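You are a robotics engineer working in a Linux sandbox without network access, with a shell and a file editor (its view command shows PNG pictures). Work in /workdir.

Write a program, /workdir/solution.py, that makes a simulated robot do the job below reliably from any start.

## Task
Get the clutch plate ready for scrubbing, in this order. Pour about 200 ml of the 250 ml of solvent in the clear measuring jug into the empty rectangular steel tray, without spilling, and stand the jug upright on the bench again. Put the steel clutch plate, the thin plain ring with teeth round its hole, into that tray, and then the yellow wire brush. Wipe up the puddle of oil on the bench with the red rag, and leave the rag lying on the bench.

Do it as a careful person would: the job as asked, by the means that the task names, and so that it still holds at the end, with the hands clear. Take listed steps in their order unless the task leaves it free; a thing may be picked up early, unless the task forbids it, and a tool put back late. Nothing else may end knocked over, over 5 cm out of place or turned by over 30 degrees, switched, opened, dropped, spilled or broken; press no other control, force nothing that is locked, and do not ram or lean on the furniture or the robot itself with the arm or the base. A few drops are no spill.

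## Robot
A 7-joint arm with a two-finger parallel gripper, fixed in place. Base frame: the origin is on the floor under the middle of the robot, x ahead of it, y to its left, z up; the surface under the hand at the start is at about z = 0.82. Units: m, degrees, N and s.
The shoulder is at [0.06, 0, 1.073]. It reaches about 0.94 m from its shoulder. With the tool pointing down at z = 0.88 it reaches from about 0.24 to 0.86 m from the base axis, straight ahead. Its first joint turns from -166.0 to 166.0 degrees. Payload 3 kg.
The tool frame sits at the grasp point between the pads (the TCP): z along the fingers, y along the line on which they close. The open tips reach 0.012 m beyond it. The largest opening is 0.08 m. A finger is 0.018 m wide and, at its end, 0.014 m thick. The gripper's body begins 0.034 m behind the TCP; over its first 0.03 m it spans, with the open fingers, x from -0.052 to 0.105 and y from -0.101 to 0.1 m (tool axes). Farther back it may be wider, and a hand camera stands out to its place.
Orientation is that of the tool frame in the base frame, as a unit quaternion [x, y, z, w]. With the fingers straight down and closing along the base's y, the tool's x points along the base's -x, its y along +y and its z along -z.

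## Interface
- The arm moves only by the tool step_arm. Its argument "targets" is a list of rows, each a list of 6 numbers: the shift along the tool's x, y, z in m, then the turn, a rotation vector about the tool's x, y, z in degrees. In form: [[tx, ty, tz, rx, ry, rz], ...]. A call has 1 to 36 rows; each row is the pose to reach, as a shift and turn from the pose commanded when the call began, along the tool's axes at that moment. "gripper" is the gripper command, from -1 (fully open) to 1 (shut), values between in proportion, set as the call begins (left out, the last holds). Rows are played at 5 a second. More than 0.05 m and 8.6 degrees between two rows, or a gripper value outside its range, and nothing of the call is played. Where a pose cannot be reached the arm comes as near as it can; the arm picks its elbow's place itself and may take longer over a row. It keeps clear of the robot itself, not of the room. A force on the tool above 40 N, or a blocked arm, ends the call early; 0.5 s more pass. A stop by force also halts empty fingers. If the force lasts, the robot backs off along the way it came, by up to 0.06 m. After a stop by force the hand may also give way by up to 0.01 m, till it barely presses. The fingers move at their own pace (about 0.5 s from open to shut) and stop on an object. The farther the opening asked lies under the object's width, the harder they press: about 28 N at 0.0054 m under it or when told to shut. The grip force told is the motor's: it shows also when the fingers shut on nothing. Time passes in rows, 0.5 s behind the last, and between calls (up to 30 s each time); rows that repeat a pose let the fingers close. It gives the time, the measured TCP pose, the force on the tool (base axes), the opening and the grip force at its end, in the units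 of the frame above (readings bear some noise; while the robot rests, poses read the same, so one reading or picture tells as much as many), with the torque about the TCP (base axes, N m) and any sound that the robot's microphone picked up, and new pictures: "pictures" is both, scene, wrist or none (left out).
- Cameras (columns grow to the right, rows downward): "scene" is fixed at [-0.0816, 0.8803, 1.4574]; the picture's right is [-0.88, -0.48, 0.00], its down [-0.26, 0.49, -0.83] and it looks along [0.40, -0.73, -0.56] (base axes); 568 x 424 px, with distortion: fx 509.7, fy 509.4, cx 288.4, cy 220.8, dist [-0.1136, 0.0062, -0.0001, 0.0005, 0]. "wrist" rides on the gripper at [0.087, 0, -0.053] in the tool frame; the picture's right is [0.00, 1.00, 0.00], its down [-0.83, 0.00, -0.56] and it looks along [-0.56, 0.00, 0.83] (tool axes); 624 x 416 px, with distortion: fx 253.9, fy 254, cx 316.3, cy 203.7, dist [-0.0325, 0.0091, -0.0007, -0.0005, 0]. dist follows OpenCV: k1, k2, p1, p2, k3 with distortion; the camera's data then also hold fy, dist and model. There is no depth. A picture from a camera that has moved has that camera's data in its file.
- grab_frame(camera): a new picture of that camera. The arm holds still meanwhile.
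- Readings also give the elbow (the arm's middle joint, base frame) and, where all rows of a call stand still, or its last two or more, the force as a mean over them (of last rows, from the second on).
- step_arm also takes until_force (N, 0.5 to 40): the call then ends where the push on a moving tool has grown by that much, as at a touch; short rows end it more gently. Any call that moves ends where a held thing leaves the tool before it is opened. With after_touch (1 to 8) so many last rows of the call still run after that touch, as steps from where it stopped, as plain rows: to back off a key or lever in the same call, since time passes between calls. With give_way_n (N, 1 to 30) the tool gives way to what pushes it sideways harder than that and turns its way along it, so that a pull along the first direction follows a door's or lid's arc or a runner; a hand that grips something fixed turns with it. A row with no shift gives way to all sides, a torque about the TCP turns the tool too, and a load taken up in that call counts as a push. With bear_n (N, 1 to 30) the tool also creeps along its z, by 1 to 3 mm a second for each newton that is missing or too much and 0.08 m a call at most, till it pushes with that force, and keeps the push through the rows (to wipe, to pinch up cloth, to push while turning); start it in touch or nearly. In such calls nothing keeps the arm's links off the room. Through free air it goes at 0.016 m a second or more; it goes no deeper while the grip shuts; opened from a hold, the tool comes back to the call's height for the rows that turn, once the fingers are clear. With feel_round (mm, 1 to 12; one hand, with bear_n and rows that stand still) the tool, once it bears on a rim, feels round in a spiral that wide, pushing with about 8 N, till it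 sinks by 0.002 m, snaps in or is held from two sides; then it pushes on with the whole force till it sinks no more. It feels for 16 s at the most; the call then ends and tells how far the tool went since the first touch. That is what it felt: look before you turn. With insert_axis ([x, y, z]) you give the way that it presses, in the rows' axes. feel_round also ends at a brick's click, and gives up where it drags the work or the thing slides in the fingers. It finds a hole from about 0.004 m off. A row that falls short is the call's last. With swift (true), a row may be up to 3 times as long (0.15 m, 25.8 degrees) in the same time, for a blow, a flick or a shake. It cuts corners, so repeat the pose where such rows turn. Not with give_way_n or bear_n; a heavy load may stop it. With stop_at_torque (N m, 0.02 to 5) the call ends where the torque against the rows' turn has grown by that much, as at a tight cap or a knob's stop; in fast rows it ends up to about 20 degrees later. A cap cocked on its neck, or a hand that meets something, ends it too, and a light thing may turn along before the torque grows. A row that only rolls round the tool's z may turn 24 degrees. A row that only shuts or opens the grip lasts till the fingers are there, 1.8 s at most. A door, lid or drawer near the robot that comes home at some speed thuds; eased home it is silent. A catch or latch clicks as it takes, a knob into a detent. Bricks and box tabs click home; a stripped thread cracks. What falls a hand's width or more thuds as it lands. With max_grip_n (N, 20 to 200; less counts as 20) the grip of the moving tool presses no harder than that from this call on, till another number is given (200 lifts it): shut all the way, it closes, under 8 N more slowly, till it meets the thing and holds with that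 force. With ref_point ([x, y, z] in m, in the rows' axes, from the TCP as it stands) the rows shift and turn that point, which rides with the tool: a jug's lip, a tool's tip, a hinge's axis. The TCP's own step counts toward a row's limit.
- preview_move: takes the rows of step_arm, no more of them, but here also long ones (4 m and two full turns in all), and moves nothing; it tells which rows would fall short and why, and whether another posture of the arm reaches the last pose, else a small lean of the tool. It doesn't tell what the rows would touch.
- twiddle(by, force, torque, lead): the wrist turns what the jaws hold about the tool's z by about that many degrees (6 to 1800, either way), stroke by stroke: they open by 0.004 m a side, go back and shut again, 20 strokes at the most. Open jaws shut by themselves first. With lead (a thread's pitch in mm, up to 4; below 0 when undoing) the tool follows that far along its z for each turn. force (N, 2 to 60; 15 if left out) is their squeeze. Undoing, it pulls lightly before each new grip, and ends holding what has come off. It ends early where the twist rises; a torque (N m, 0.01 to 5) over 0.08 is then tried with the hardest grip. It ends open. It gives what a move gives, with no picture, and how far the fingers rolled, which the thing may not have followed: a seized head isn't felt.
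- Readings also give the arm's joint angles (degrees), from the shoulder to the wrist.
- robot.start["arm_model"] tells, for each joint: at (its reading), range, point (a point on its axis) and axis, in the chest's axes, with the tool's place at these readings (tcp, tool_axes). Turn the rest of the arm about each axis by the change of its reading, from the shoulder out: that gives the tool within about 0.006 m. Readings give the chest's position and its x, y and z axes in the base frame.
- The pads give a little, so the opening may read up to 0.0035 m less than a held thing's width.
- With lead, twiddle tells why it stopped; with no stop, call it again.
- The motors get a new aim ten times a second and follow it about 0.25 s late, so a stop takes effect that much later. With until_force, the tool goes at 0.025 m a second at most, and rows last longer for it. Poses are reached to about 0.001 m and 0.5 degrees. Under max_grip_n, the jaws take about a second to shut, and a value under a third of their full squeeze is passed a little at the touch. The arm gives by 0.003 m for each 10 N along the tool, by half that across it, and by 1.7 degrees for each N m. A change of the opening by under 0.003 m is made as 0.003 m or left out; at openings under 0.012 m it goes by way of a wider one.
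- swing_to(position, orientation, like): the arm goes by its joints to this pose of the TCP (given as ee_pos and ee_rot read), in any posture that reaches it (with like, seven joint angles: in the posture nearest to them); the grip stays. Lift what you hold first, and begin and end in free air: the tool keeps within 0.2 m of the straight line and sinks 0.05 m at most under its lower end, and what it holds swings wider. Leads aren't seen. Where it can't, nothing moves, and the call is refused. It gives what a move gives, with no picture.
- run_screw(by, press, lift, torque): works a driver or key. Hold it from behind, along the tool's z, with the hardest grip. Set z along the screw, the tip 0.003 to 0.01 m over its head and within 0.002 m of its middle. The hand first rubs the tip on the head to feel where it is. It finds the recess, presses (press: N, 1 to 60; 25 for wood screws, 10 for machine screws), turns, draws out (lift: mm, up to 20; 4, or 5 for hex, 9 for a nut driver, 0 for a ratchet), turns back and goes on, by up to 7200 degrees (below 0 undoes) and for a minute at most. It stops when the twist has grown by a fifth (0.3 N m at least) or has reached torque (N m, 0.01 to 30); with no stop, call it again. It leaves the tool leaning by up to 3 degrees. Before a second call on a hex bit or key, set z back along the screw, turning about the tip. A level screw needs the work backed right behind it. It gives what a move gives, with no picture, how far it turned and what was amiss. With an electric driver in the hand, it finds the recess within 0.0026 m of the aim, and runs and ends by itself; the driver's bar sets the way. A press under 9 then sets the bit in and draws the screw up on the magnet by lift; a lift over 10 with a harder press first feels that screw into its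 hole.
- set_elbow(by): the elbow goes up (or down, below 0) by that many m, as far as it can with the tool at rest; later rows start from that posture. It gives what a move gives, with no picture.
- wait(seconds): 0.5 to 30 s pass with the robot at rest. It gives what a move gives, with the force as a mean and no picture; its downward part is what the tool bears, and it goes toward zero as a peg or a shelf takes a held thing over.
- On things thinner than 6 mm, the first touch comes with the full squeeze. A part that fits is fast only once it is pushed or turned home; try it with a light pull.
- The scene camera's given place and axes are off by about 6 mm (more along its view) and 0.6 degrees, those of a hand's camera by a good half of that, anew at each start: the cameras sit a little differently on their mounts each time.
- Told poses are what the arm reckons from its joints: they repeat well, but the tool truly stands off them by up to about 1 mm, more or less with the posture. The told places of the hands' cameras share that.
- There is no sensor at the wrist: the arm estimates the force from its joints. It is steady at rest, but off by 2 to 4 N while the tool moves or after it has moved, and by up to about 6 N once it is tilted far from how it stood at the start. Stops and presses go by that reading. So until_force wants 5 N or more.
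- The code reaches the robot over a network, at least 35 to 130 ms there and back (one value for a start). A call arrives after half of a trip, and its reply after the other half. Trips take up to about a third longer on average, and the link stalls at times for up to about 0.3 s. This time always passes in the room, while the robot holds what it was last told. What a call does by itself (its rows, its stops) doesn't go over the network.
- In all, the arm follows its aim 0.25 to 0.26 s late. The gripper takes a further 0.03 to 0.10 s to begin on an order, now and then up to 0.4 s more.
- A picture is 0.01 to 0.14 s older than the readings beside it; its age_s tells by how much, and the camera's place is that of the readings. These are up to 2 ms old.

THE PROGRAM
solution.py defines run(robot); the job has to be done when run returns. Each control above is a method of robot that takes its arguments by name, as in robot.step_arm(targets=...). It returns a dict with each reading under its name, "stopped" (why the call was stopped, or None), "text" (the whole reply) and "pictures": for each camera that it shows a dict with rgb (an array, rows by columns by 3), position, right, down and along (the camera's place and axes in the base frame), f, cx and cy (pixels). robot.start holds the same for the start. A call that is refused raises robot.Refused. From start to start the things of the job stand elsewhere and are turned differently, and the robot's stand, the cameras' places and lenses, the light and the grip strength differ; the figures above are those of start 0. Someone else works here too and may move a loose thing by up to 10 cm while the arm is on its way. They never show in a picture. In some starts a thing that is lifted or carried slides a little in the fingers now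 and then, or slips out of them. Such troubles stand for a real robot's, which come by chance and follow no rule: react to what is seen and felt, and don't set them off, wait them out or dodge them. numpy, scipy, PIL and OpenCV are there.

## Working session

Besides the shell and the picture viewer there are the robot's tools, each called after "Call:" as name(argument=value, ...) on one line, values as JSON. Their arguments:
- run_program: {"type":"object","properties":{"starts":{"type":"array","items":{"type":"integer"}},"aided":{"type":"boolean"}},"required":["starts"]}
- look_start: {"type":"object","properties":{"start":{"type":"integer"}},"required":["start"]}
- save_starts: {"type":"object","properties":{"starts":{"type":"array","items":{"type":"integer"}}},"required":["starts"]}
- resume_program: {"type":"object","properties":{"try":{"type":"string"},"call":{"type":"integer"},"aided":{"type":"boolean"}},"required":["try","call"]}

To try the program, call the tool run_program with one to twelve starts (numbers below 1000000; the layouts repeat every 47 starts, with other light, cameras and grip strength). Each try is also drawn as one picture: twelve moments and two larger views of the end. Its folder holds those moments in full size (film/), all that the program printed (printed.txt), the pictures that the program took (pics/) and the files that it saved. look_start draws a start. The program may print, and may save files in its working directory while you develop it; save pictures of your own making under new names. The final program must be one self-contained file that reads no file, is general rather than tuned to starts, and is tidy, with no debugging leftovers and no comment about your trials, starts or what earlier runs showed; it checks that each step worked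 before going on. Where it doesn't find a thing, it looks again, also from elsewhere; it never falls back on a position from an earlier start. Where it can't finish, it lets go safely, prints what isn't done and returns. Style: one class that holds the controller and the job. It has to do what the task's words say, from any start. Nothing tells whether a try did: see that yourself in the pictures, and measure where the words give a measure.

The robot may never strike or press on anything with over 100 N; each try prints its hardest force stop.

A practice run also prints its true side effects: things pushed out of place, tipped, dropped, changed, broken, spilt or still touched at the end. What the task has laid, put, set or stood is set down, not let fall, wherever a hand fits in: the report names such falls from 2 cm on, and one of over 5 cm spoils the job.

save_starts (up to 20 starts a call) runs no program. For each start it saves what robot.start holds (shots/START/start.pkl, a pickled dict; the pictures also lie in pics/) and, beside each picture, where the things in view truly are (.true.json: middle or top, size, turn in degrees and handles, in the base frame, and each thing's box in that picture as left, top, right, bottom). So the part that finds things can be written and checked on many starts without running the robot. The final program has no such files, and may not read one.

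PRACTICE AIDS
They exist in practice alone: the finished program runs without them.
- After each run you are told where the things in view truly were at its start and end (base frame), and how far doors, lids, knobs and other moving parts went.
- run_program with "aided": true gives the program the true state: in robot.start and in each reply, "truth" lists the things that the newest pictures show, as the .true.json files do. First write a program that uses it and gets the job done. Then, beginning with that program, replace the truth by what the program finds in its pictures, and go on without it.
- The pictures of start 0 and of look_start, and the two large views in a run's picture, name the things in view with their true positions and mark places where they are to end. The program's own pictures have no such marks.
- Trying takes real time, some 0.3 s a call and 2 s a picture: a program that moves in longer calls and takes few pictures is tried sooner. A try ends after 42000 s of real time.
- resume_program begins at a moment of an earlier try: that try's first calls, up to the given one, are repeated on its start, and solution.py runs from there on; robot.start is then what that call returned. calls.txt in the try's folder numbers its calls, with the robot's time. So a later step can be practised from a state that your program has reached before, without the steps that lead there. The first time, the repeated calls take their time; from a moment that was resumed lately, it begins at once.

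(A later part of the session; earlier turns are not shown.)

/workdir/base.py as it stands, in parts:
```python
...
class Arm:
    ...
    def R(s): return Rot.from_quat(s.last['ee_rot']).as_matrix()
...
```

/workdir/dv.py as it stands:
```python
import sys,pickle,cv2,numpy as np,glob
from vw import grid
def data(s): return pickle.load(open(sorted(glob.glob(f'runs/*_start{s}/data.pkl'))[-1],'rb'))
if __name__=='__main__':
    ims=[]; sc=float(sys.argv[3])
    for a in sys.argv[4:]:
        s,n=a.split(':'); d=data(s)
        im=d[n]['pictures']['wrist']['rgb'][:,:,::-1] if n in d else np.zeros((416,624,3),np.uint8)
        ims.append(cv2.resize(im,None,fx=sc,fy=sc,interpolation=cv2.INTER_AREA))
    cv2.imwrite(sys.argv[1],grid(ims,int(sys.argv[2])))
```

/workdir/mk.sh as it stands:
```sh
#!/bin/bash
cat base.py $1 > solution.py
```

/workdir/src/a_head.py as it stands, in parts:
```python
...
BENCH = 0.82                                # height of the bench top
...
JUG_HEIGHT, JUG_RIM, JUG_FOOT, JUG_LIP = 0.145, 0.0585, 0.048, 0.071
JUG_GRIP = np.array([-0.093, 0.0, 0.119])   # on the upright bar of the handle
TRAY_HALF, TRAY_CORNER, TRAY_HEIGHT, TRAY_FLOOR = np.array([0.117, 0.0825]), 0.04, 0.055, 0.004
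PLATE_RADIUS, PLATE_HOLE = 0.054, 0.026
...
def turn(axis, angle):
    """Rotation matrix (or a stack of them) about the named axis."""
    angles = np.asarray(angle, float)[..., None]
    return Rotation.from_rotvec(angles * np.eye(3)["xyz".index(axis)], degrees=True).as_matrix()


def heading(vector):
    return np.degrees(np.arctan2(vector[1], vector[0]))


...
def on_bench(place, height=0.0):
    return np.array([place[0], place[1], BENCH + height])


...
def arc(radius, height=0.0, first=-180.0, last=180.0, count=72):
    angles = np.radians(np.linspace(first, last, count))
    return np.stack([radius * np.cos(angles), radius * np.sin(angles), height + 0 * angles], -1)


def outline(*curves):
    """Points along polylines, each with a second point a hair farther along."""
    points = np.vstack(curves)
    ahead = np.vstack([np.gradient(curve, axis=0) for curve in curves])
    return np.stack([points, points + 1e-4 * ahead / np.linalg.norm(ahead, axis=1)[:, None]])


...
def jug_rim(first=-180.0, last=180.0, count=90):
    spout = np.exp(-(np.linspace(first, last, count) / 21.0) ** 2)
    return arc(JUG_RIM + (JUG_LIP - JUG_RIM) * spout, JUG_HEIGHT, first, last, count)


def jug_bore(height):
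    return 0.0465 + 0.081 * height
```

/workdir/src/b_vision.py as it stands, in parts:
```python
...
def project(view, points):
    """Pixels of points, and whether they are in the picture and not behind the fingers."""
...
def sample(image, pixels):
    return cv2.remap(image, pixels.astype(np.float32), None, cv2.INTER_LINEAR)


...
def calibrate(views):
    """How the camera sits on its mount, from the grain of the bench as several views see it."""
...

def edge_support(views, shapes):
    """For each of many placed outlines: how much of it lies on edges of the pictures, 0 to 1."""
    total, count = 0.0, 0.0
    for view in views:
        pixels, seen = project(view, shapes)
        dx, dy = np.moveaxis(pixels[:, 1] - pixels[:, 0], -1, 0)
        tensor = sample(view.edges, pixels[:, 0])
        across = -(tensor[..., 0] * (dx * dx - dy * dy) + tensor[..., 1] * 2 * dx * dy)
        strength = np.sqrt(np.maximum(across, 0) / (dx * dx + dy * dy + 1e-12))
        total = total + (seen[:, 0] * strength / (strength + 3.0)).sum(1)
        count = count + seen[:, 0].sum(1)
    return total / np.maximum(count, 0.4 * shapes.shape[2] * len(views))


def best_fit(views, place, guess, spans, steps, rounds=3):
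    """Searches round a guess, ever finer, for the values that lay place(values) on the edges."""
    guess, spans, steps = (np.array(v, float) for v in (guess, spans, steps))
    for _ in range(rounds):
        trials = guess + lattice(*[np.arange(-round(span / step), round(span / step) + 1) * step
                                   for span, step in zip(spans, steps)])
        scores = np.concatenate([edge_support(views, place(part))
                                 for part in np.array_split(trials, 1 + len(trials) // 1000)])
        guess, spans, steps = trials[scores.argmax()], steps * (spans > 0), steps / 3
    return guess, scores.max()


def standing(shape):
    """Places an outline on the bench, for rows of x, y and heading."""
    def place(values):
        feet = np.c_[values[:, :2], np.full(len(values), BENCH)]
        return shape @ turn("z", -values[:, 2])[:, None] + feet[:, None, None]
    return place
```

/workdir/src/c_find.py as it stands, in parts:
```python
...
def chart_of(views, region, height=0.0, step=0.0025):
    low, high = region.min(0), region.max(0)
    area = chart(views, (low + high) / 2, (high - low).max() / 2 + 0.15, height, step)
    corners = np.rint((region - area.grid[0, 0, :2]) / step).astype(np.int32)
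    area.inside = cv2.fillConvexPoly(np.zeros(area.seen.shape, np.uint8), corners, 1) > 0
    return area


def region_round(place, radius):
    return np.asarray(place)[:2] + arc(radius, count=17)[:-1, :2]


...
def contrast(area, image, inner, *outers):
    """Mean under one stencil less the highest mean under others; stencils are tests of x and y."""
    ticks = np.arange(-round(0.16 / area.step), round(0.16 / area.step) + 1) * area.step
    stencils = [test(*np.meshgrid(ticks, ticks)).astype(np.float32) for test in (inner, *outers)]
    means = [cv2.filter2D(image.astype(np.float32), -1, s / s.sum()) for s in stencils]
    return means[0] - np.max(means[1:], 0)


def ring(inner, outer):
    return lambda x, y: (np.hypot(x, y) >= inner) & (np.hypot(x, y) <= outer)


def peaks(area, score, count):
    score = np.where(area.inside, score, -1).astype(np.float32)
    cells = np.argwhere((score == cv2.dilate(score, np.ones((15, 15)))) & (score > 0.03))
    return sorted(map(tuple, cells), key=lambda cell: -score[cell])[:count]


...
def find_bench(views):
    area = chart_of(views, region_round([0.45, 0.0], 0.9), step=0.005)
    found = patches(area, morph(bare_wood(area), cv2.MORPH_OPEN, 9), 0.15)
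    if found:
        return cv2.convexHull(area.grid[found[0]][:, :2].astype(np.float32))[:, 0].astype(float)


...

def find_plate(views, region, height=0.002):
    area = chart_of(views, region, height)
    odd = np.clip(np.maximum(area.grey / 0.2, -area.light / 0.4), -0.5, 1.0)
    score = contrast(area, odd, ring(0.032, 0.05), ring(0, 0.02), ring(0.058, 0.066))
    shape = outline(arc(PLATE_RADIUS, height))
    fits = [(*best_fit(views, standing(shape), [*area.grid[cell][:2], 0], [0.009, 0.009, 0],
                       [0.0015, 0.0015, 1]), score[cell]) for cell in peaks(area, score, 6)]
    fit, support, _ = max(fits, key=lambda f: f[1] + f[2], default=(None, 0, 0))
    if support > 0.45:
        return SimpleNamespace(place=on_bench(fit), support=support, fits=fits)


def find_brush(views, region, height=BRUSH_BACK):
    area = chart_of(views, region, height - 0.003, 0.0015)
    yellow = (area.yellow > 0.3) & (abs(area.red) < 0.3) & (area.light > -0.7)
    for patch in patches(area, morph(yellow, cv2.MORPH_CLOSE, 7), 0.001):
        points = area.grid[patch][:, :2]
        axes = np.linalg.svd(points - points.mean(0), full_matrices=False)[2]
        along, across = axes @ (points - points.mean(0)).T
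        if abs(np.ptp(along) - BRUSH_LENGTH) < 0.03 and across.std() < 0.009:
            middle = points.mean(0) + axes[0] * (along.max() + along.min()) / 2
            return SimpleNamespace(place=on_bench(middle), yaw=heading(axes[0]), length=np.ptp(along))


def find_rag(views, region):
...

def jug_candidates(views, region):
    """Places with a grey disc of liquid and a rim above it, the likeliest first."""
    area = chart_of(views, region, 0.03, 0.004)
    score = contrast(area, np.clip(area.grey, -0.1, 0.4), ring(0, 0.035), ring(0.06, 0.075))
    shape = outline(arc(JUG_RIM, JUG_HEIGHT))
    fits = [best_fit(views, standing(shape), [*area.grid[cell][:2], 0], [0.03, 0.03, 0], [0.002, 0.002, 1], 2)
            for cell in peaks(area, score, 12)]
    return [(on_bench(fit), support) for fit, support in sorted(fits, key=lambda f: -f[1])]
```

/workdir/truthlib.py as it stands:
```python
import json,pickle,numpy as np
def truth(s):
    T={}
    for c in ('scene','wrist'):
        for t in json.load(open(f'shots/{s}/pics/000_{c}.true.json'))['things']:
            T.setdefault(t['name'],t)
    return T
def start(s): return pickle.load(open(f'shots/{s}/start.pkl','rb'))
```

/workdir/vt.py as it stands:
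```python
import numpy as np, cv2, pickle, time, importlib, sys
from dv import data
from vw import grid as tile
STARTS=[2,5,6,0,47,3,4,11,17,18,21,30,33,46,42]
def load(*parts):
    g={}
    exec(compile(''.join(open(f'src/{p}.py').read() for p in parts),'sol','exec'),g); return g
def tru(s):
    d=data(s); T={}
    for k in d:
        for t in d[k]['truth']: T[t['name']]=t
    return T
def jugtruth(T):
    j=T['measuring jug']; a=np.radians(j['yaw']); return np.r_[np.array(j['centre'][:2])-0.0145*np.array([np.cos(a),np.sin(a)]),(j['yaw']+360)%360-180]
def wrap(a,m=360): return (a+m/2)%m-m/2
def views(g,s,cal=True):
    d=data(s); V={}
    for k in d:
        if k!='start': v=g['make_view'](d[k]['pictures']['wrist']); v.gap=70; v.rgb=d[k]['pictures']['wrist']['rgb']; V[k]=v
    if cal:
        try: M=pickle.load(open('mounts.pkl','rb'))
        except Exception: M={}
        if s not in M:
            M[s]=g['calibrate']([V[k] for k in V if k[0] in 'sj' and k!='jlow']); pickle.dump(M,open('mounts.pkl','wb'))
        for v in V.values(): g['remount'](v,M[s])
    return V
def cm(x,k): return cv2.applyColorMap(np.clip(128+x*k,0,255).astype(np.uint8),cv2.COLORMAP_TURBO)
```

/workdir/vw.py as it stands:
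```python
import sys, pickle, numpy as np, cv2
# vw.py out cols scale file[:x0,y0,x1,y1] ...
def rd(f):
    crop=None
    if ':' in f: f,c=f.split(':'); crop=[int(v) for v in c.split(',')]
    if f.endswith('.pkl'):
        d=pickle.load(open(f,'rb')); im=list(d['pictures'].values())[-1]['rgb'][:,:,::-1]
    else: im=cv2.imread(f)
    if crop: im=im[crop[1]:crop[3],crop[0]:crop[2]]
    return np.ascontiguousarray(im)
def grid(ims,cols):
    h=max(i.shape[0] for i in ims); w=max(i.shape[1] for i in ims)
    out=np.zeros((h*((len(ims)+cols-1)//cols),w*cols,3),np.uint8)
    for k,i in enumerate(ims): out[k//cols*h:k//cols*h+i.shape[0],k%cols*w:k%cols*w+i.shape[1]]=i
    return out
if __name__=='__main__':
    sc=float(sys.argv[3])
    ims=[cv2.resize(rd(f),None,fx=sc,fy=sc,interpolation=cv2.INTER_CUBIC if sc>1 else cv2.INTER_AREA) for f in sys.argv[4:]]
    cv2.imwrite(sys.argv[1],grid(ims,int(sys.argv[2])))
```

View /workdir/tmp/a.png

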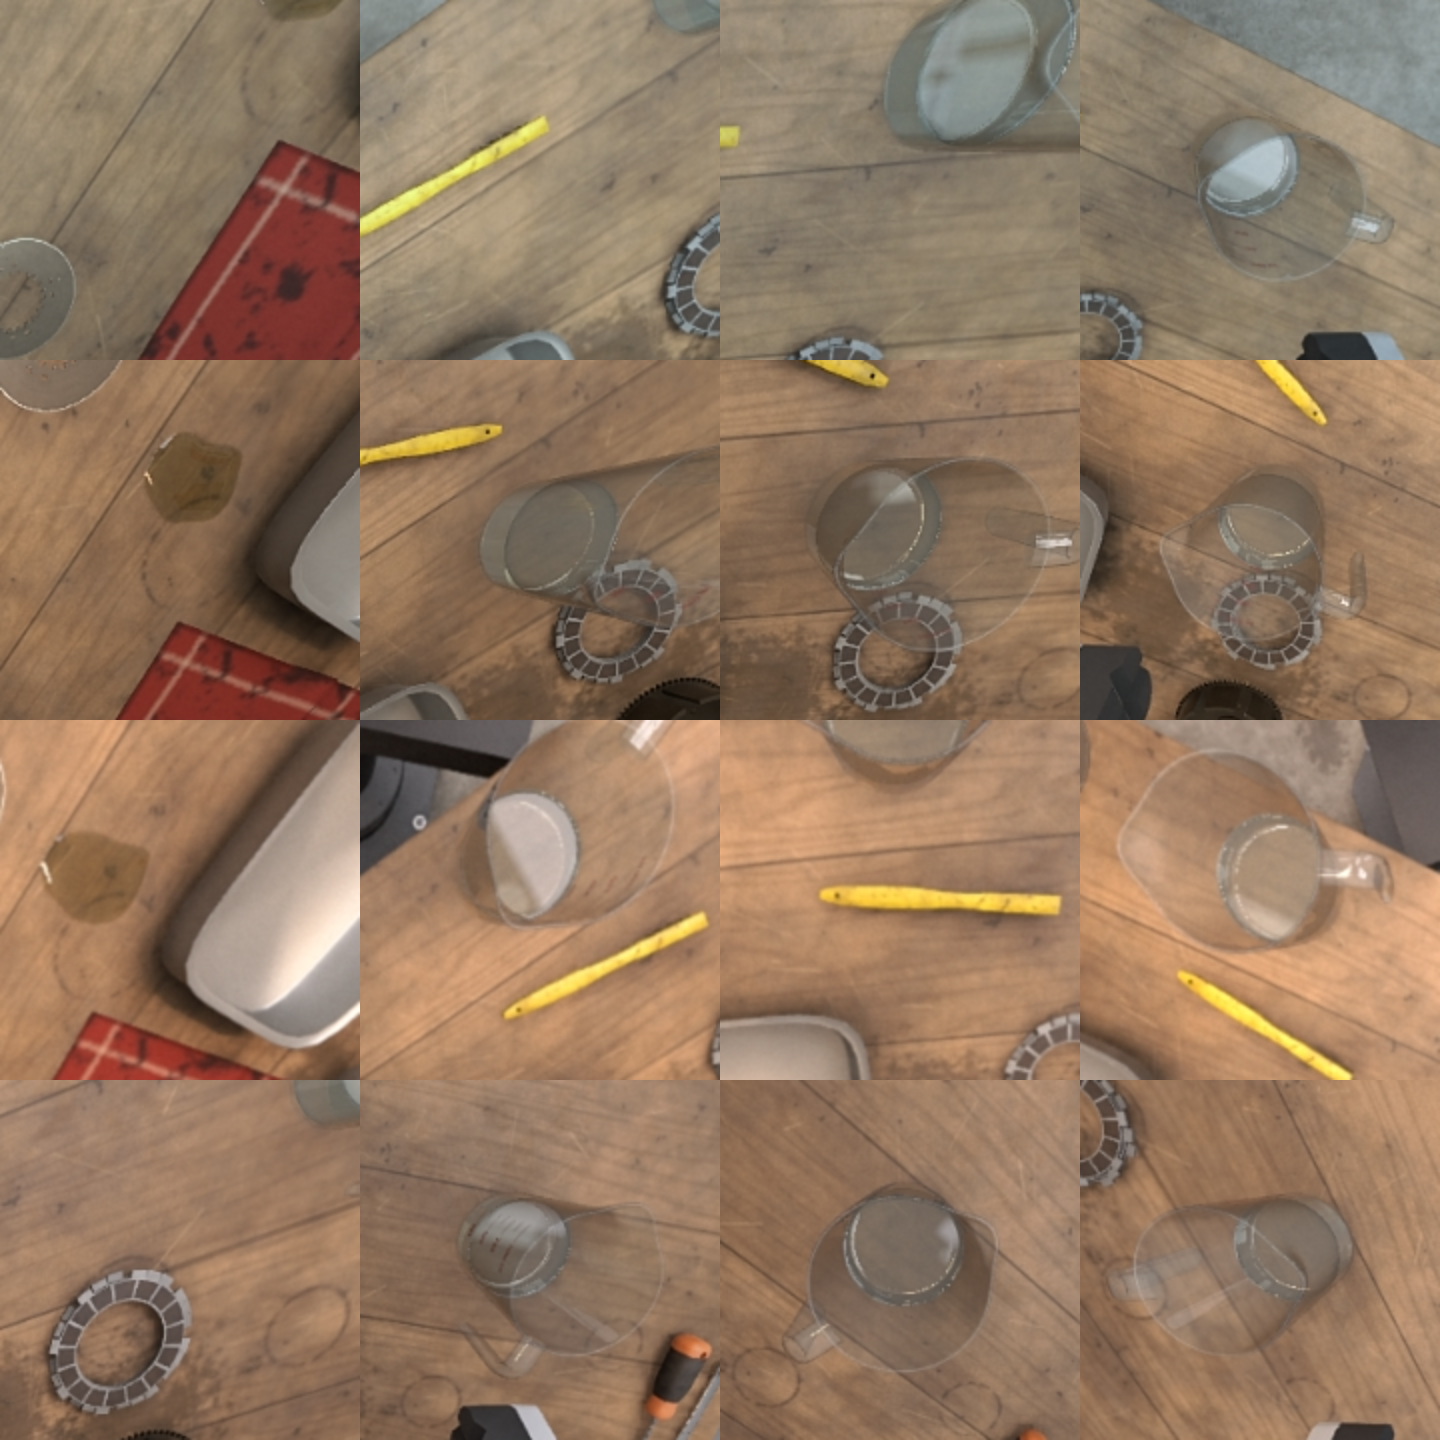

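```bash
cd /workdir && python3 - <<'E'
import re
p='src/b_vision.py'; s=open(p).read()
old=s[s.index('def edge_support'):s.index('def best_fit')]
new='''def edge_strength(tensor, tangent):
    """How strong the edges are that run along given directions in the picture, 0 to 1."""
    dx, dy = tangent[..., 0], tangent[..., 1]
    across = -(tensor[..., 0] * (dx * dx - dy * dy) + tensor[..., 1] * 2 * dx * dy)
    strength = np.sqrt(np.maximum(across, 0) / (dx * dx + dy * dy + 1e-12))
    return strength / (strength + 3.0)


def edge_support(views, shapes):
    """For each of many placed outlines: how much of it lies on edges of the pictures, 0 to 1."""
    total, count = 0.0, 0.0
    for view in views:
        pixels, seen = project(view, shapes)
        strength = edge_strength(sample(view.edges, pixels[:, 0]), pixels[:, 1] - pixels[:, 0])
        total, count = total + (seen[:, 0] * strength).sum(1), count + seen[:, 0].sum(1)
    return total / np.maximum(count, 0.6 * shapes.shape[2])


def circle_support(views, area, radius, height):
    """For each cell of a chart: by how much a level circle round it fits the edges better than nearby."""
    grid = np.dstack([area.grid[..., :2], np.full(area.seen.shape, BENCH + height)]).astype(np.float32)
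    angles = np.radians(np.arange(0, 180, 9, dtype=np.float32))
    strengths, looks = np.zeros((len(angles), *area.seen.shape), np.float32), 0.0
    for view in views:
        pixels, seen = project(view, grid)
        tensor = sample(view.edges, pixels) * seen[..., None]
        by_y, by_x = np.gradient(pixels.astype(np.float32), axis=(0, 1))
        looks = looks + seen.astype(np.float32)
        for strength, angle in zip(strengths, angles):
            strength += edge_strength(tensor, np.cos(angle) * by_y - np.sin(angle) * by_x)
    total, count = 0.0, 0.0
    for (strength, angle), side in product(zip(strengths, angles), (-1, 1)):
        shift = np.c_[np.eye(2), side * radius / area.step * np.array([np.cos(angle), np.sin(angle)])]
        total = total + cv2.warpAffine(strength, shift, strength.shape[::-1])
        count = count + cv2.warpAffine(looks, shift, strength.shape[::-1])
    support = total / np.maximum(count, 1.5 * len(angles))
    return support - cv2.GaussianBlur(support, (0, 0), 0.01 / area.step)


'''
s=s.replace(old,new).replace('< 0.95','< 1.1'); open(p,'w').write(s)
p='src/c_find.py'; s=open(p).read()
old=s[s.index('def jug_candidates'):]
new='''def jug_candidates(views, region):
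    """Places with a disc of liquid and a rim above it, the likeliest first."""
    area = chart_of(views, region, JUG_LEVEL, 0.002)
    liquid = circle_support(views, area, jug_bore(JUG_LEVEL), JUG_LEVEL)
    score = circle_support(views, area, JUG_RIM, JUG_HEIGHT) + 0.5 * cv2.dilate(liquid, np.ones((3, 3)))
    return [(on_bench(area.grid[cell]), score[cell]) for cell in peaks(area, score, 3)]

'''
s=s.replace(old,new); open(p,'w').write(s)
p='src/a_head.py'; s=open(p).read()
s=s.replace("JUG_GRIP =","JUG_LEVEL = 0.038                           # where 250 ml stand in it\nJUG_GRIP ="); open(p,'w').write(s)
E
cat > t4.py <<'E'
from vt import *
g=load('a_head','b_vision','c_find'); globals().update(g)
np.set_printoptions(precision=2,suppress=True,linewidth=200)
for s in STARTS:
    V=views(g,s); T=tru(s); vs=[V[f's{k}'] for k in range(5)]; j=jugtruth(T); calibrate(vs); B=find_bench(vs); t=time.time()
    J=jug_candidates(vs,B); t=time.time()-t
    area=chart_of(vs,B,0.002,0.002); sc=circle_support(vs,area,PLATE_RADIUS,0.002); p=np.array(T['steel clutch plate']['centre'])
    print(s,[('%.2f'%c)+'*'*int(np.linalg.norm(q[:2]-j[:2])<.015) for q,c in J[:3]],'%.1f'%t,[('%.2f'%sc[c])+'*'*int(np.linalg.norm(area.grid[c][:2]-p[:2])<.015) for c in peaks(area,sc,3)], find_rag(vs,B) is not None)
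E
python3 t4.py
```

```text
2 ['0.40*', '0.17', '0.17'] 2.6 ['0.30*', '0.19', '0.17'] True
5 ['0.31*', '0.20', '0.17'] 2.2 ['0.28*', '0.14', '0.14'] True
6 ['0.39*', '0.22', '0.20'] 2.6 ['0.29*', '0.24', '0.22'] True
0 ['0.37*', '0.22', '0.21'] 2.7 ['0.30*', '0.19', '0.17'] True
47 ['0.41*', '0.23', '0.20'] 2.7 ['0.33*', '0.20', '0.18'] True
3 ['0.40*', '0.25', '0.21'] 2.9 ['0.29*', '0.21', '0.19'] True
4 ['0.34*', '0.23', '0.18'] 2.7 ['0.34*', '0.18', '0.17'] True
11 ['0.43*', '0.23', '0.20'] 2.6 ['0.29*', '0.19', '0.17'] True
17 ['0.35*', '0.22', '0.18'] 2.5 ['0.29*', '0.18', '0.15'] True
18 ['0.31*', '0.19', '0.18'] 2.8 ['0.37*', '0.20', '0.19'] True
21 ['0.37*', '0.22', '0.18'] 2.5 ['0.30*', '0.24', '0.18'] True
30 ['0.37*', '0.25', '0.17'] 2.8 ['0.32*', '0.20', '0.17'] True
33 ['0.38*', '0.20', '0.19'] 2.5 ['0.30*', '0.20', '0.17'] True
46 ['0.31*', '0.20', '0.19'] 2.7 ['0.27*', '0.21', '0.18'] True
42 ['0.38*', '0.22', '0.19'] 3.0 ['0.32*', '0.19', '0.18'] True
```

```bash
cd /workdir && cat > t5.py <<'E'
from vt import *
g=load('a_head','b_vision','c_find'); globals().update(g)
np.set_printoptions(precision=2,suppress=True,linewidth=200)
# average edge energy in the jug's middle plane (side views) and in the plane of the bar (back views)
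side=[];back=[];top=[]
for s in STARTS:
    V=views(g,s); j=jugtruth(tru(s)); vs=[V[k] for k in ('jtop','j0','j1') if k in V]
    f,_=best_fit(vs,standing(outline(jug_rim())),j,[.006,.006,0],[.0015,.0015,1]); R=turn('z',f[2]); o=on_bench(f)
    for k,v in V.items():
        if k[0]!='j': continue
        c=R.T@(v.origin-o); az=heading(c); el=np.degrees(np.arctan2(c[2]-.1,np.hypot(*c[:2])))
        def im(G):
            px,seen=project(v,G@R.T+o); return cv2.remap(v.rgb,px.astype(np.float32),None,cv2.INTER_CUBIC)
        a=np.arange(-.12,-.04,.0002); z=np.arange(.155,-.005,-.0004)
        if abs(abs(az)-90)<14 and el<60:
            X,Z=np.meshgrid(np.arange(-.12,0,.0004),z); side.append((s,k,im(np.dstack([X,0*X,Z]))))
        if abs(abs(az)-180)<25 and el<60:
            Y,Z=np.meshgrid(np.arange(-.06,.06,.0004),z); back.append((s,k,im(np.dstack([0*Y-.094,Y,Z]))))
print([x[:2] for x in side],[x[:2] for x in back])
out=[]
for s,k,im in side[:5]+back[:5]:
    im=np.clip((im-im.mean((0,1)))*2.5+128,0,255).astype(np.uint8)[:,:,::-1].copy()
    for i in range(0,300,25):
        for jj in range(12,400,25): im[jj,i]=(0,255,0)
    out.append(im)
cv2.imwrite('tmp/a.png',tile(out,5))
E
python3 t5.py
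```

```text
[(21, 'j0'), (21, 'j1'), (21, 'jlow')] [(0, 'j1'), (0, 'jlow'), (47, 'j1'), (47, 'jlow'), (3, 'j1'), (3, 'jlow'), (18, 'j0'), (33, 'j0')]
```

View /workdir/tmp/a.png

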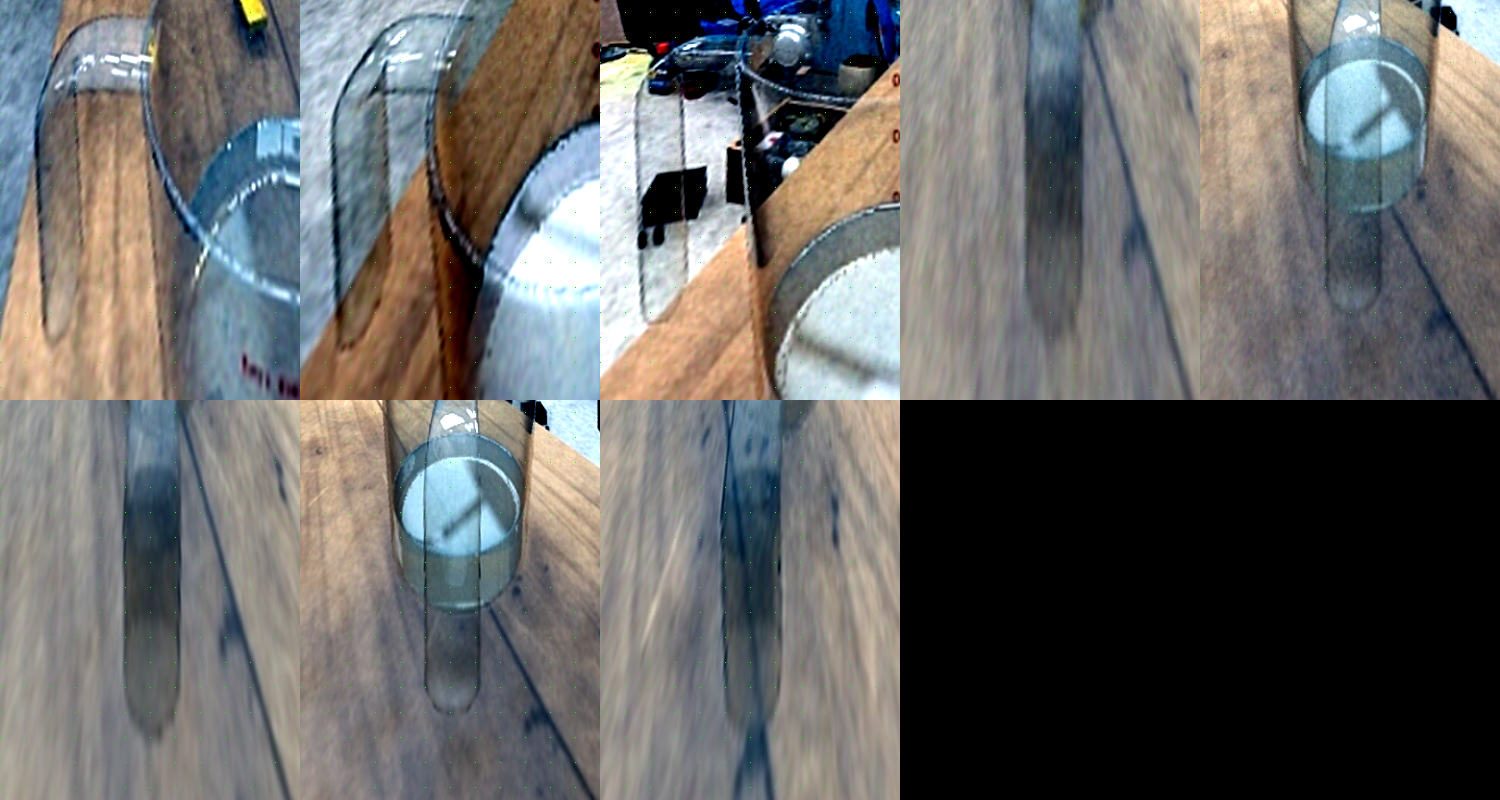

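```bash
cd /workdir && cat > t6.py <<'E'
from vt import *
g=load('a_head','b_vision','c_find'); globals().update(g)
np.set_printoptions(precision=2,suppress=True,linewidth=200)
L=np.linspace
top=[L([-.064,y,.133],[-.092,y,.133],12) for y in (-.011,.011)]
bar=[L([-.096,y,.12],[-.096,y,.04],12) for y in (-.011,.011)]
for s in STARTS:
    V=views(g,s); j=jugtruth(tru(s)); vs=[V[k] for k in ('jtop','j0','j1') if k in V]
    f,_=best_fit(vs,standing(outline(arc(JUG_RIM,JUG_HEIGHT))),j+[.004,-.003,0],[.012,.012,0],[.0015,.0015,1])
    out=[]
    for sh in (outline(jug_rim(-40,40,30),*top),outline(jug_rim(-40,40,30),*top,*bar)):
        ya=np.arange(0,360,1.5); sc=edge_support(vs,standing(sh)(np.c_[np.tile(f[:2],(len(ya),1)),ya])); k=sc.argmax()
        out+=['%5.1f %.2f/%.2f'%(wrap(ya[k]-j[2]),sc[k],sc[abs(wrap(ya-ya[k]))>20].max())]
    f2,sc=best_fit(vs,standing(outline(jug_rim(),*top)),[*f[:2],ya[k]],[.002,.002,4],[.001,.001,1])
    lev=[]
    for k in ('jtop','j0','j1','jlow'):
        if k not in V: lev.append(np.nan); continue
        v=V[k]
        f3,_=best_fit([v],standing(outline(jug_rim())),f2,[.003,.003,0],[.001,.001,1])
        hs=np.arange(.02,.06,.0002); a=heading(f3[:2]-v.origin[:2])
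        shp=np.array([outline(arc(jug_bore(h),h,a-60,a+60,40))+on_bench(f3) for h in hs]); lev.append(hs[edge_support([v],shp).argmax()]*1000)
    print(s,out,(f2-j)[:2]*1000,'%.1f %.2f'%(wrap(f2[2]-j[2]),sc),np.array(lev))
E
python3 t6.py
```

```text
2 ['  0.0 0.71/0.36', '  0.0 0.63/0.30'] [-0.28 -1.  ] -0.2 0.71 [39.6 39.2 37.4 37.6]
5 [' -1.0 0.53/0.28', ' -1.0 0.48/0.24'] [1.61 2.61] -1.2 0.54 [39.2 38.2 39.  37.4]
6 ['  0.5 0.65/0.35', '  0.5 0.55/0.29'] [0.89 0.39] 0.7 0.67 [41.8  nan 38.6 36.6]
0 ['  0.5 0.55/0.29', ' -1.0 0.53/0.23'] [-0.78  1.89] -0.2 0.58 [38.6 37.8 40.2 36.2]
47 [' -1.0 0.67/0.34', ' -1.0 0.65/0.28'] [1.61 1.78] -0.8 0.67 [39.4 38.6 39.2 36.4]
3 [' -0.5 0.63/0.29', ' -0.5 0.60/0.35'] [ 1.78 -0.17] -0.2 0.64 [38.6 37.6 39.2 36.8]
4 ['  2.0 0.66/0.35', '  0.5 0.61/0.29'] [1.33 1.56] 1.3 0.67 [38.8 37.6 38.6 37.2]
11 ['  1.0 0.74/0.42', '  1.0 0.66/0.41'] [1.61 0.17] 0.7 0.71 [38.6  nan 36.8 36.6]
17 ['  1.0 0.63/0.33', '  1.0 0.58/0.26'] [ 1.39 -0.5 ] 1.4 0.65 [39.6 38.6 38.2 36.8]
18 ['  1.5 0.69/0.44', '  1.5 0.61/0.38'] [-0.11  0.11] 0.6 0.70 [41.  39.6 37.6 36.6]
21 ['  1.0 0.55/0.35', '  1.0 0.50/0.35'] [ 1.11 -0.39] 0.4 0.57 [39.6 38.6 37.2 36. ]
30 ['  1.0 0.68/0.43', '  1.0 0.60/0.40'] [ 0.44 -0.94] 0.9 0.68 [38.6  nan 36.4 35.6]
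33 ['  1.0 0.60/0.31', '  1.0 0.54/0.27'] [2.11 0.83] 0.1 0.60 [37.4 40.  36.8 36.4]
46 [' -0.5 0.65/0.41', ' -0.5 0.56/0.35'] [-0.67  1.67] -0.5 0.61 [ nan 38.6 38.6 36.4]
42 [' -0.5 0.67/0.34', ' -0.5 0.63/0.29'] [1.78 0.72] -0.7 0.66 [40.2 38.6 39.8 36. ]
```

```bash
cd /workdir && python3 -c "
from truthlib import *
m=start(0)['arm_model']; print(m['range']); print(m['at'])
" && cat runs/011_start3/printed.txt | head -30 && grep -h -o 'would fall short.\{0,200\}' -r runs/*/printed.txt | head -3
```

```text
[[-164.0, 164.0], [-99.0, 99.0], [-164.0, 164.0], [6.0, 174.0], [-164.0, 164.0], [-33.0, 179.0], [-209.0, 119.0]]
[35.77, -32.38, 1.82, 136.75, 1.02, 75.69, 37.09]
touch 6.6 [0.7713, 0.1384, 0.834] F [-0.1, 0.3, 0.7] w 0.0801 0.0 stopped in row 8: the force on the tool changed by as much a
pinch 13.8 [0.7729, 0.1379, 0.8338] F [-2.4, -1.0, 13.0] w 0.0066 3.6 
lift 15.2 [0.7692, 0.1381, 0.8452] F [-0.4, 0.2, -0.7] w 0.0018 34.0 
lift 16.4 [0.7694, 0.1376, 0.8451] F [-1.0, 0.9, -1.1] w 0.0018 33.7 
mid 20.1 [0.6136, 0.0065, 0.8655] F [0.7, 0.9, -0.6] w 0.0018 33.4 
touch 24.4 [0.5803, 0.084, 0.8356] F [-0.8, 1.3, 2.3] w 0.0018 33.1 stopped in row 8: the force on the tool changed by as much a
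stroke 27.6 [0.4957, 0.1667, 0.835] F [2.0, -2.2, 5.6] w 0.0018 33.6 
touch 33.2 [0.481, 0.1553, 0.8391] F [0.9, 1.3, 2.6] w 0.0018 34.1 stopped in row 7: the force on the tool changed by as much a
stroke 36.6 [0.5647, 0.069, 0.8366] F [-1.1, 2.6, 6.3] w 0.0021 33.6 
stroke 38.2 [0.5936, 0.0962, 0.8363] F [-1.9, -2.1, 8.4] w 0.0021 33.8 
stroke 41.4 [0.511, 0.1837, 0.8364] F [1.9, -2.6, 9.4] w 0.0018 33.8 
stroke 42.6 [0.4941, 0.1703, 0.8365] F [2.7, 2.8, 9.0] w 0.0021 33.5 
stroke 45.9 [0.5773, 0.0825, 0.8363] F [-3.2, 2.1, 10.1] w 0.0021 34.0 
would fall short: row 2 (row 2: the arm is stretched; short by 0.364 m and 0.0 degrees; no clear posture reaches the last pose from here)', 'would fall short': 'row 2 (row 2: the arm is stretched; short by 0.364 m an
```

```bash
cd /workdir && cat > e8.py <<'E'
def run(robot):
    a=Arm(robot)
    for rows in ([[0,0,0.05,0,0,0]], [[0,0,0.05,0,0,0],[-0.9,0,0.05,0,0,0]], [[0,0,0,0,0,100],[0,0,0,0,0,170]]):
        d=robot.preview_move(targets=rows); print({k:v for k,v in d.items() if k not in ('pictures',)})
    d=robot.wait(seconds=0.5); print(list(d)); d=robot.grab_frame(camera='wrist'); print(list(d))
E
./mk.sh e8.py
```

```text
(no output)
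```

Call:
run_program(starts=[0], aided=true)

```text
start 0: the program ran to its end; ended at 2 s after 5 calls; force stops 0; side effects: none; picture: runs/014_start0/film.png
truly, at the start (base frame, m): measuring jug middle [0.179, 0.419, 0.892], turned -11.0 degrees; wash tray middle [0.587, 0.29, 0.847], turned 135.0 degrees; workbench top top [0.593, 0.338, 0.82], turned -45.0 degrees; steel clutch plate middle [0.653, -0.045, 0.821], turned -7.0 degrees; yellow wire brush middle [0.303, 0.163, 0.826], turned -91.0 degrees; red rag middle [0.806, 0.142, 0.823], its own corners [[0.833, -0.022, 0.821], [0.963, 0.157, 0.821], [0.778, 0.302, 0.821], [0.642, 0.122, 0.821]], 99% lying open; friction disc middle [0.38, 0.508, 0.828], turned 71.0 degrees; friction disc middle [0.378, 0.51, 0.825], turned 58.0 degrees; friction disc middle [0.377, 0.511, 0.822], turned 45.0 degrees
truly, at the end (base frame, m): measuring jug middle [0.179, 0.419, 0.892], turned -11.0 degrees; wash tray middle [0.587, 0.29, 0.847], turned 135.0 degrees; workbench top top [0.593, 0.338, 0.82], turned -45.0 degrees; steel clutch plate middle [0.653, -0.045, 0.821], turned -7.0 degrees; yellow wire brush middle [0.303, 0.163, 0.826], turned -91.0 degrees; red rag middle [0.806, 0.142, 0.823], its own corners [[0.833, -0.022, 0.821], [0.963, 0.157, 0.821], [0.778, 0.302, 0.821], [0.642, 0.122, 0.821]], 99% lying open; friction disc middle [0.38, 0.508, 0.828], turned 71.0 degrees; friction disc middle [0.378, 0.51, 0.825], turned 58.0 degrees; friction disc middle [0.377, 0.511, 0.822], turned 45.0 degrees
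0.821]], 'lies_open': 0.99}, {'name': 'friction disc', 'centre': [0.38, 0.508, 0.828], 'size': [0.122, 0.122, 0.003], 'yaw': 71.0, 'tilt': 0, 'foot_top_z': [0.826, 0.83]}, {'name': 'friction disc', 'centre': [0.378, 0.51, 0.825], 'size': [0.122, 0.122, 0.003], 'yaw': 58.0, 'tilt': 0, 'foot_top_z': [0.823, 0.826]}, {'name': 'friction disc', 'centre': [0.377, 0.511, 0.822], 'size': [0.122, 0.122, 0.003], 'yaw': 45.0, 'tilt': 0, 'foot_top_z': [0.82, 0.823]}]}
{'stopped': None, 'text': "would fall short: row 2 (row 2: the arm would meet the robot's body; short by 0.0 m and 68.0 degrees; another posture of the arm reaches the last pose)", 'would fall short': "row 2 (row 2: the arm would meet the robot's body; short by 0.0 m and 68.0 degrees; another posture of the arm reaches the last pose)", 'truth': [{'name': 'measuring jug', 'centre': [0.179, 0.419, 0.892], 'size': [0.173, 0.12, 0.145], 'yaw': -11.0, 'tilt': 0, 'foot_top_z': [0.82, 0.965], 'handles': [[0.258, 0.404, 0.9]]}, {'name': 'wash tray', 'centre': [0.587, 0.29, 0.847], 'size': [0.238, 0.168, 0.055], 'yaw': 135.0, 'tilt': 0, 'foot_top_z': [0.82, 0.875]}, {'name': 'workbench top', 'top': [0.593, 0.338, 0.82], 'size': [1.588, 0.768], 'yaw': -45.0}, {'name': 'steel clutch plate', 'centre': [0.653, -0.045, 0.821], 'size': [0.108, 0.108, 0.002], 'yaw': -7.0, 'tilt': 0, 'foot_top_z': [0.82, 0.822]}, {'name': 'yellow wire brush', 'centre': [0.303, 0.163, 0.826], 'size': [0.19, 0.016, 0.022], 'yaw': -91.0, 'tilt': 5, 'foot_top_z': [0.806, 0.846]}, {'name': 'red rag', 'centre': [0.806, 0.142, 0.823], 'corners': [[0.778, 0.302, 0.821], [0.642, 0.122, 0.821], [0.833, -0.022, 0.821], [0.963, 0.157, 0.821]], 'top_z': 0.839, 'own_corners': [[0.833, -0.022, 0.821], [0.963, 0.157, 0.821], [0.778, 0.302, 0.821], [0.642, 0.122, 0.821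]], 'lies_open': 0.99}, {'name': 'friction disc', 'centre': [0.38, 0.508, 0.828], 'size': [0.122, 0.122, 0.003], 'yaw': 71.0, 'tilt': 0, 'foot_top_z': [0.826, 0.83]}, {'name': 'friction disc', 'centre': [0.378, 0.51, 0.825], 'size': [0.122, 0.122, 0.003], 'yaw': 58.0, 'tilt': 0, 'foot_top_z': [0.823, 0.826]}, {'name': 'friction disc', 'centre': [0.377, 0.511, 0.822], 'size': [0.122, 0.122, 0.003], 'yaw': 45.0, 'tilt': 0, 'foot_top_z': [0.82, 0.823]}]}
['stopped', 'text', 'time_s', 'ee_pos', 'ee_rot', 'contact_force', 'mean force', 'moment', 'width', 'grasp_force', 'joint angles', 'elbow', 'chest position', 'chest axes', 'truth', 'pictures']
['stopped', 'text', 'taken', 'truth', 'pictures']
```

```bash
cd /workdir && cut -c1-220 runs/014_start0/printed.txt | head -3; grep -rh "left the tool" runs/*/printed.txt | head -2 | cut -c1-200
```

```text
{'stopped': None, 'text': 'every row is in reach', 'every row is in reach': '', 'truth': [{'name': 'measuring jug', 'centre': [0.179, 0.419, 0.892], 'size': [0.173, 0.12, 0.145], 'yaw': -11.0, 'tilt': 0, 'foot_top_z': [0
{'stopped': None, 'text': 'would fall short: row 2 (row 2: the arm is stretched; short by 0.472 m and 0.0 degrees; no clear posture reaches the last pose from here)', 'would fall short': 'row 2 (row 2: the arm is stretch
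{'stopped': None, 'text': "would fall short: row 2 (row 2: the arm would meet the robot's body; short by 0.0 m and 68.0 degrees; another posture of the arm reaches the last pose)", 'would fall short': "row 2 (row 2: the 
STOP stopped in row 5: the held thing left the tool; the commanded pose is now the measured one
lift 82.1 [0.7805, 0.1529, 0.8634] F [0.8, 0.4, -0.7] M [-0.1, 0.17, -0.12] w 0.0 21.5 q [15.9, 47.6, -5.3, 77.8, 4.9, 55.1, 9.6] stopped in row 5: the held thing left the tool; the commanded pose is 
```

```bash
cd /workdir && python3 - <<'E'
p='src/c_find.py'; s=open(p).read()
old=s[s.index('def find_plate'):s.index('def find_brush')]
new='''def find_plate(views, region, height=0.002):
    """A circle of the plate's size with a plain face inside it, which the friction discs lack."""
    area = chart_of(views, region, height, 0.002)
    odd = np.clip(np.maximum(area.grey / 0.2, -area.light / 0.4), -0.5, 1.0)
    score = (circle_support(views, area, PLATE_RADIUS, height)
             + 0.3 * contrast(area, odd, ring(0.032, 0.05), ring(0, 0.02), ring(0.058, 0.066)))
    edge = standing(outline(arc(PLATE_RADIUS, height)))
    face = standing(outline(arc(0.038, height, count=36), arc(0.046, height, count=36),
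                            *np.stack([arc(0.04, height), arc(0.046, height)], 1)))
    found = []
    for cell in peaks(area, score, 4):
        fit, support = best_fit(views, edge, [*area.grid[cell][:2], 0], [0.004, 0.004, 0], [0.001, 0.001, 1], 2)
        plainness = support - edge_support(views, face(fit[None]))[0]
        found.append(SimpleNamespace(place=on_bench(fit), yaw=0.0, score=plainness + score[cell]))
    best = max(found, key=lambda plate: plate.score, default=None)
    if best and best.score > 0.55:
        best.all = [f.score for f in found]
        return best


'''
s=s.replace(old,new)
old=s[s.index('def jug_candidates'):]
new='''def find_jug(views, region):
    """A rim with a disc of liquid under it; the spout and the handle tell how it is turned."""
    area = chart_of(views, region, JUG_LEVEL, 0.002)
    liquid = circle_support(views, area, jug_bore(JUG_LEVEL), JUG_LEVEL)
    score = circle_support(views, area, JUG_RIM, JUG_HEIGHT) + 0.5 * cv2.dilate(liquid, np.ones((3, 3)))
    found = []
    for cell in peaks(area, score, 3):
        fit, _ = best_fit(views, standing(outline(arc(JUG_RIM, JUG_HEIGHT))), [*area.grid[cell][:2], 0],
                          [0.004, 0.004, 0], [0.001, 0.001, 1], 2)
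        fit, _ = best_fit(views, standing(outline(jug_rim(-40, 40, 30), *HANDLE_TOP)), fit,
                          [0, 0, 180], [1, 1, 1.5], 1)
        fit, support = best_fit(views, standing(outline(jug_rim(), *HANDLE_TOP)), fit,
                                [0.002, 0.002, 4], [0.001, 0.001, 1])
        found.append(SimpleNamespace(place=on_bench(fit), yaw=fit[2], score=score[cell] + support))
    best = max(found, key=lambda jug: jug.score, default=None)
    if best and best.score > 0.65:
        best.all = [f.score for f in found]
        return best

'''
s=s.replace(old,new); open(p,'w').write(s)
p='src/a_head.py'; s=open(p).read()
s+='''
HANDLE_TOP = [np.linspace([-0.064, y, 0.133], [-0.092, y, 0.133], 12) for y in (-0.011, 0.011)]
HANDLE_BAR = [np.linspace([-0.096, y, 0.12], [-0.096, y, 0.04], 16) for y in (-0.011, 0.011)]

'''
open(p,'w').write(s)
E
cat > t4.py <<'E'
from vt import *
g=load('a_head','b_vision','c_find'); globals().update(g)
np.set_printoptions(precision=2,suppress=True,linewidth=200)
for s in STARTS:
    V=views(g,s); T=tru(s); vs=[V[f's{k}'] for k in range(5)]; j=jugtruth(T); p=np.array(T['steel clutch plate']['centre'])
    J2=find_jug([V[k] for k in ('jtop','j0','j1') if k in V],region_round(j,.15)); P2=find_plate([V['plate']],region_round(p,.15))
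    calibrate(vs); B=find_bench(vs); t=time.time()
    J=find_jug(vs,B); P=find_plate(vs,B); t=time.time()-t
    f=lambda F,c:(np.array(F.all).round(2).tolist(),round(np.linalg.norm(F.place[:2]-c[:2])*1000)) if F else None
    print(s,f(J,j),J and round(wrap(J.yaw-j[2])),f(J2,j),round(wrap(J2.yaw-j[2])),'|',f(P,p),f(P2,p),'%.1f'%t)
E
python3 t4.py
```

```text
2 ([1.08, 0.56, 0.65], 10) -1 ([1.18, 0.45, 0.4], 1) 0 | ([1.21, 0.55, 0.84, 0.71], 11) ([1.4, 0.34, 0.26, 0.33], 0) 4.7
5 ([0.81, 0.59, 0.61], 4) 0 ([0.91, 0.34, 0.33], 3) -1 | ([1.05, 0.51, 0.33, 0.34], 6) ([1.13, 0.3, 0.26, 0.22], 2) 3.8
6 ([1.06, 0.7, 0.75], 2) 1 ([1.14, 0.49, 0.58], 1) 1 | ([1.12, 0.79, 0.85, 0.54], 3) ([1.32, 0.34, 0.27, 0.29], 1) 4.9
0 ([0.93, 0.85, 0.7], 5) 0 ([0.97, 0.35, 0.36], 2) 0 | ([1.08, 0.72, 0.52, 0.66], 4) ([1.12, 0.26, 0.27, 0.27], 3) 5.1
47 ([1.05, 0.73, 0.84], 3) -1 ([1.11, 0.42, 0.41], 3) -1 | ([1.17, 0.72, 0.57, 0.56], 1) ([1.26, 0.24, 0.29, 0.31], 1) 5.1
3 ([1.02, 0.87, 0.74], 1) 0 ([1.06, 0.42, 0.38], 2) 0 | ([1.07, 0.71, 0.55, 0.73], 2) ([1.29, 0.24, 0.26, 0.23], 1) 4.7
4 ([0.94, 0.91, 0.83], 2) -1 ([1.08, 0.36, 0.39], 2) 1 | ([1.19, 0.6, 0.75, 0.66], 5) ([1.25, 0.36, 0.19, 0.17], 1) 4.9
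11 ([1.16, 0.84, 0.74], 3) 1 ([1.19, 0.52, 0.51], 2) 1 | ([1.11, 0.77, 0.55, 0.61], 4) ([1.36, 0.34, 0.17, 0.12], 1) 4.3
17 ([0.96, 0.9, 0.67], 2) 0 ([1.08, 0.37, 0.37], 2) 1 | ([1.15, 0.58, 0.72, 0.34], 1) ([1.29, 0.22, 0.14, 0.29], 1) 4.3
18 ([0.96, 0.67, 0.68], 2) 0 ([1.12, 0.42, 0.46], 0) 1 | ([1.19, 0.5, 0.76, 0.61], 1) ([1.31, 0.33, 0.23, 0.25], 1) 5.1
21 ([0.96, 0.85, 0.66], 5) 1 ([0.97, 0.4, 0.42], 1) 0 | ([1.07, 0.87, 0.68, 0.53], 7) ([1.13, 0.27, 0.21, 0.17], 1) 4.4
30 ([1.05, 0.91, 0.64], 2) 1 ([1.11, 0.61, 0.45], 1) 1 | ([1.1, 0.72, 0.55, 0.69], 1) ([1.31, 0.33, 0.13, 0.28], 1) 4.8
33 ([1.01, 0.68, 0.78], 4) 0 ([0.98, 0.33, 0.44], 2) 0 | ([1.1, 0.75, 0.51, 0.6], 4) ([1.21, 0.18, 0.15, 0.15], 3) 4.5
46 ([0.91, 0.87, 0.68], 10) 1 ([1.02, 0.42, 0.43], 2) 0 | ([1.06, 0.62, 0.73, 0.58], 4) ([1.24, 0.46, 0.24, 0.17], 1) 4.7
42 ([1.02, 0.83, 0.79], 1) 0 ([1.09, 0.38, 0.39], 2) -1 | ([1.26, 0.73, 0.53, 0.62], 1) ([1.42, 0.11, 0.32, 0.33], 1) 5.0
```

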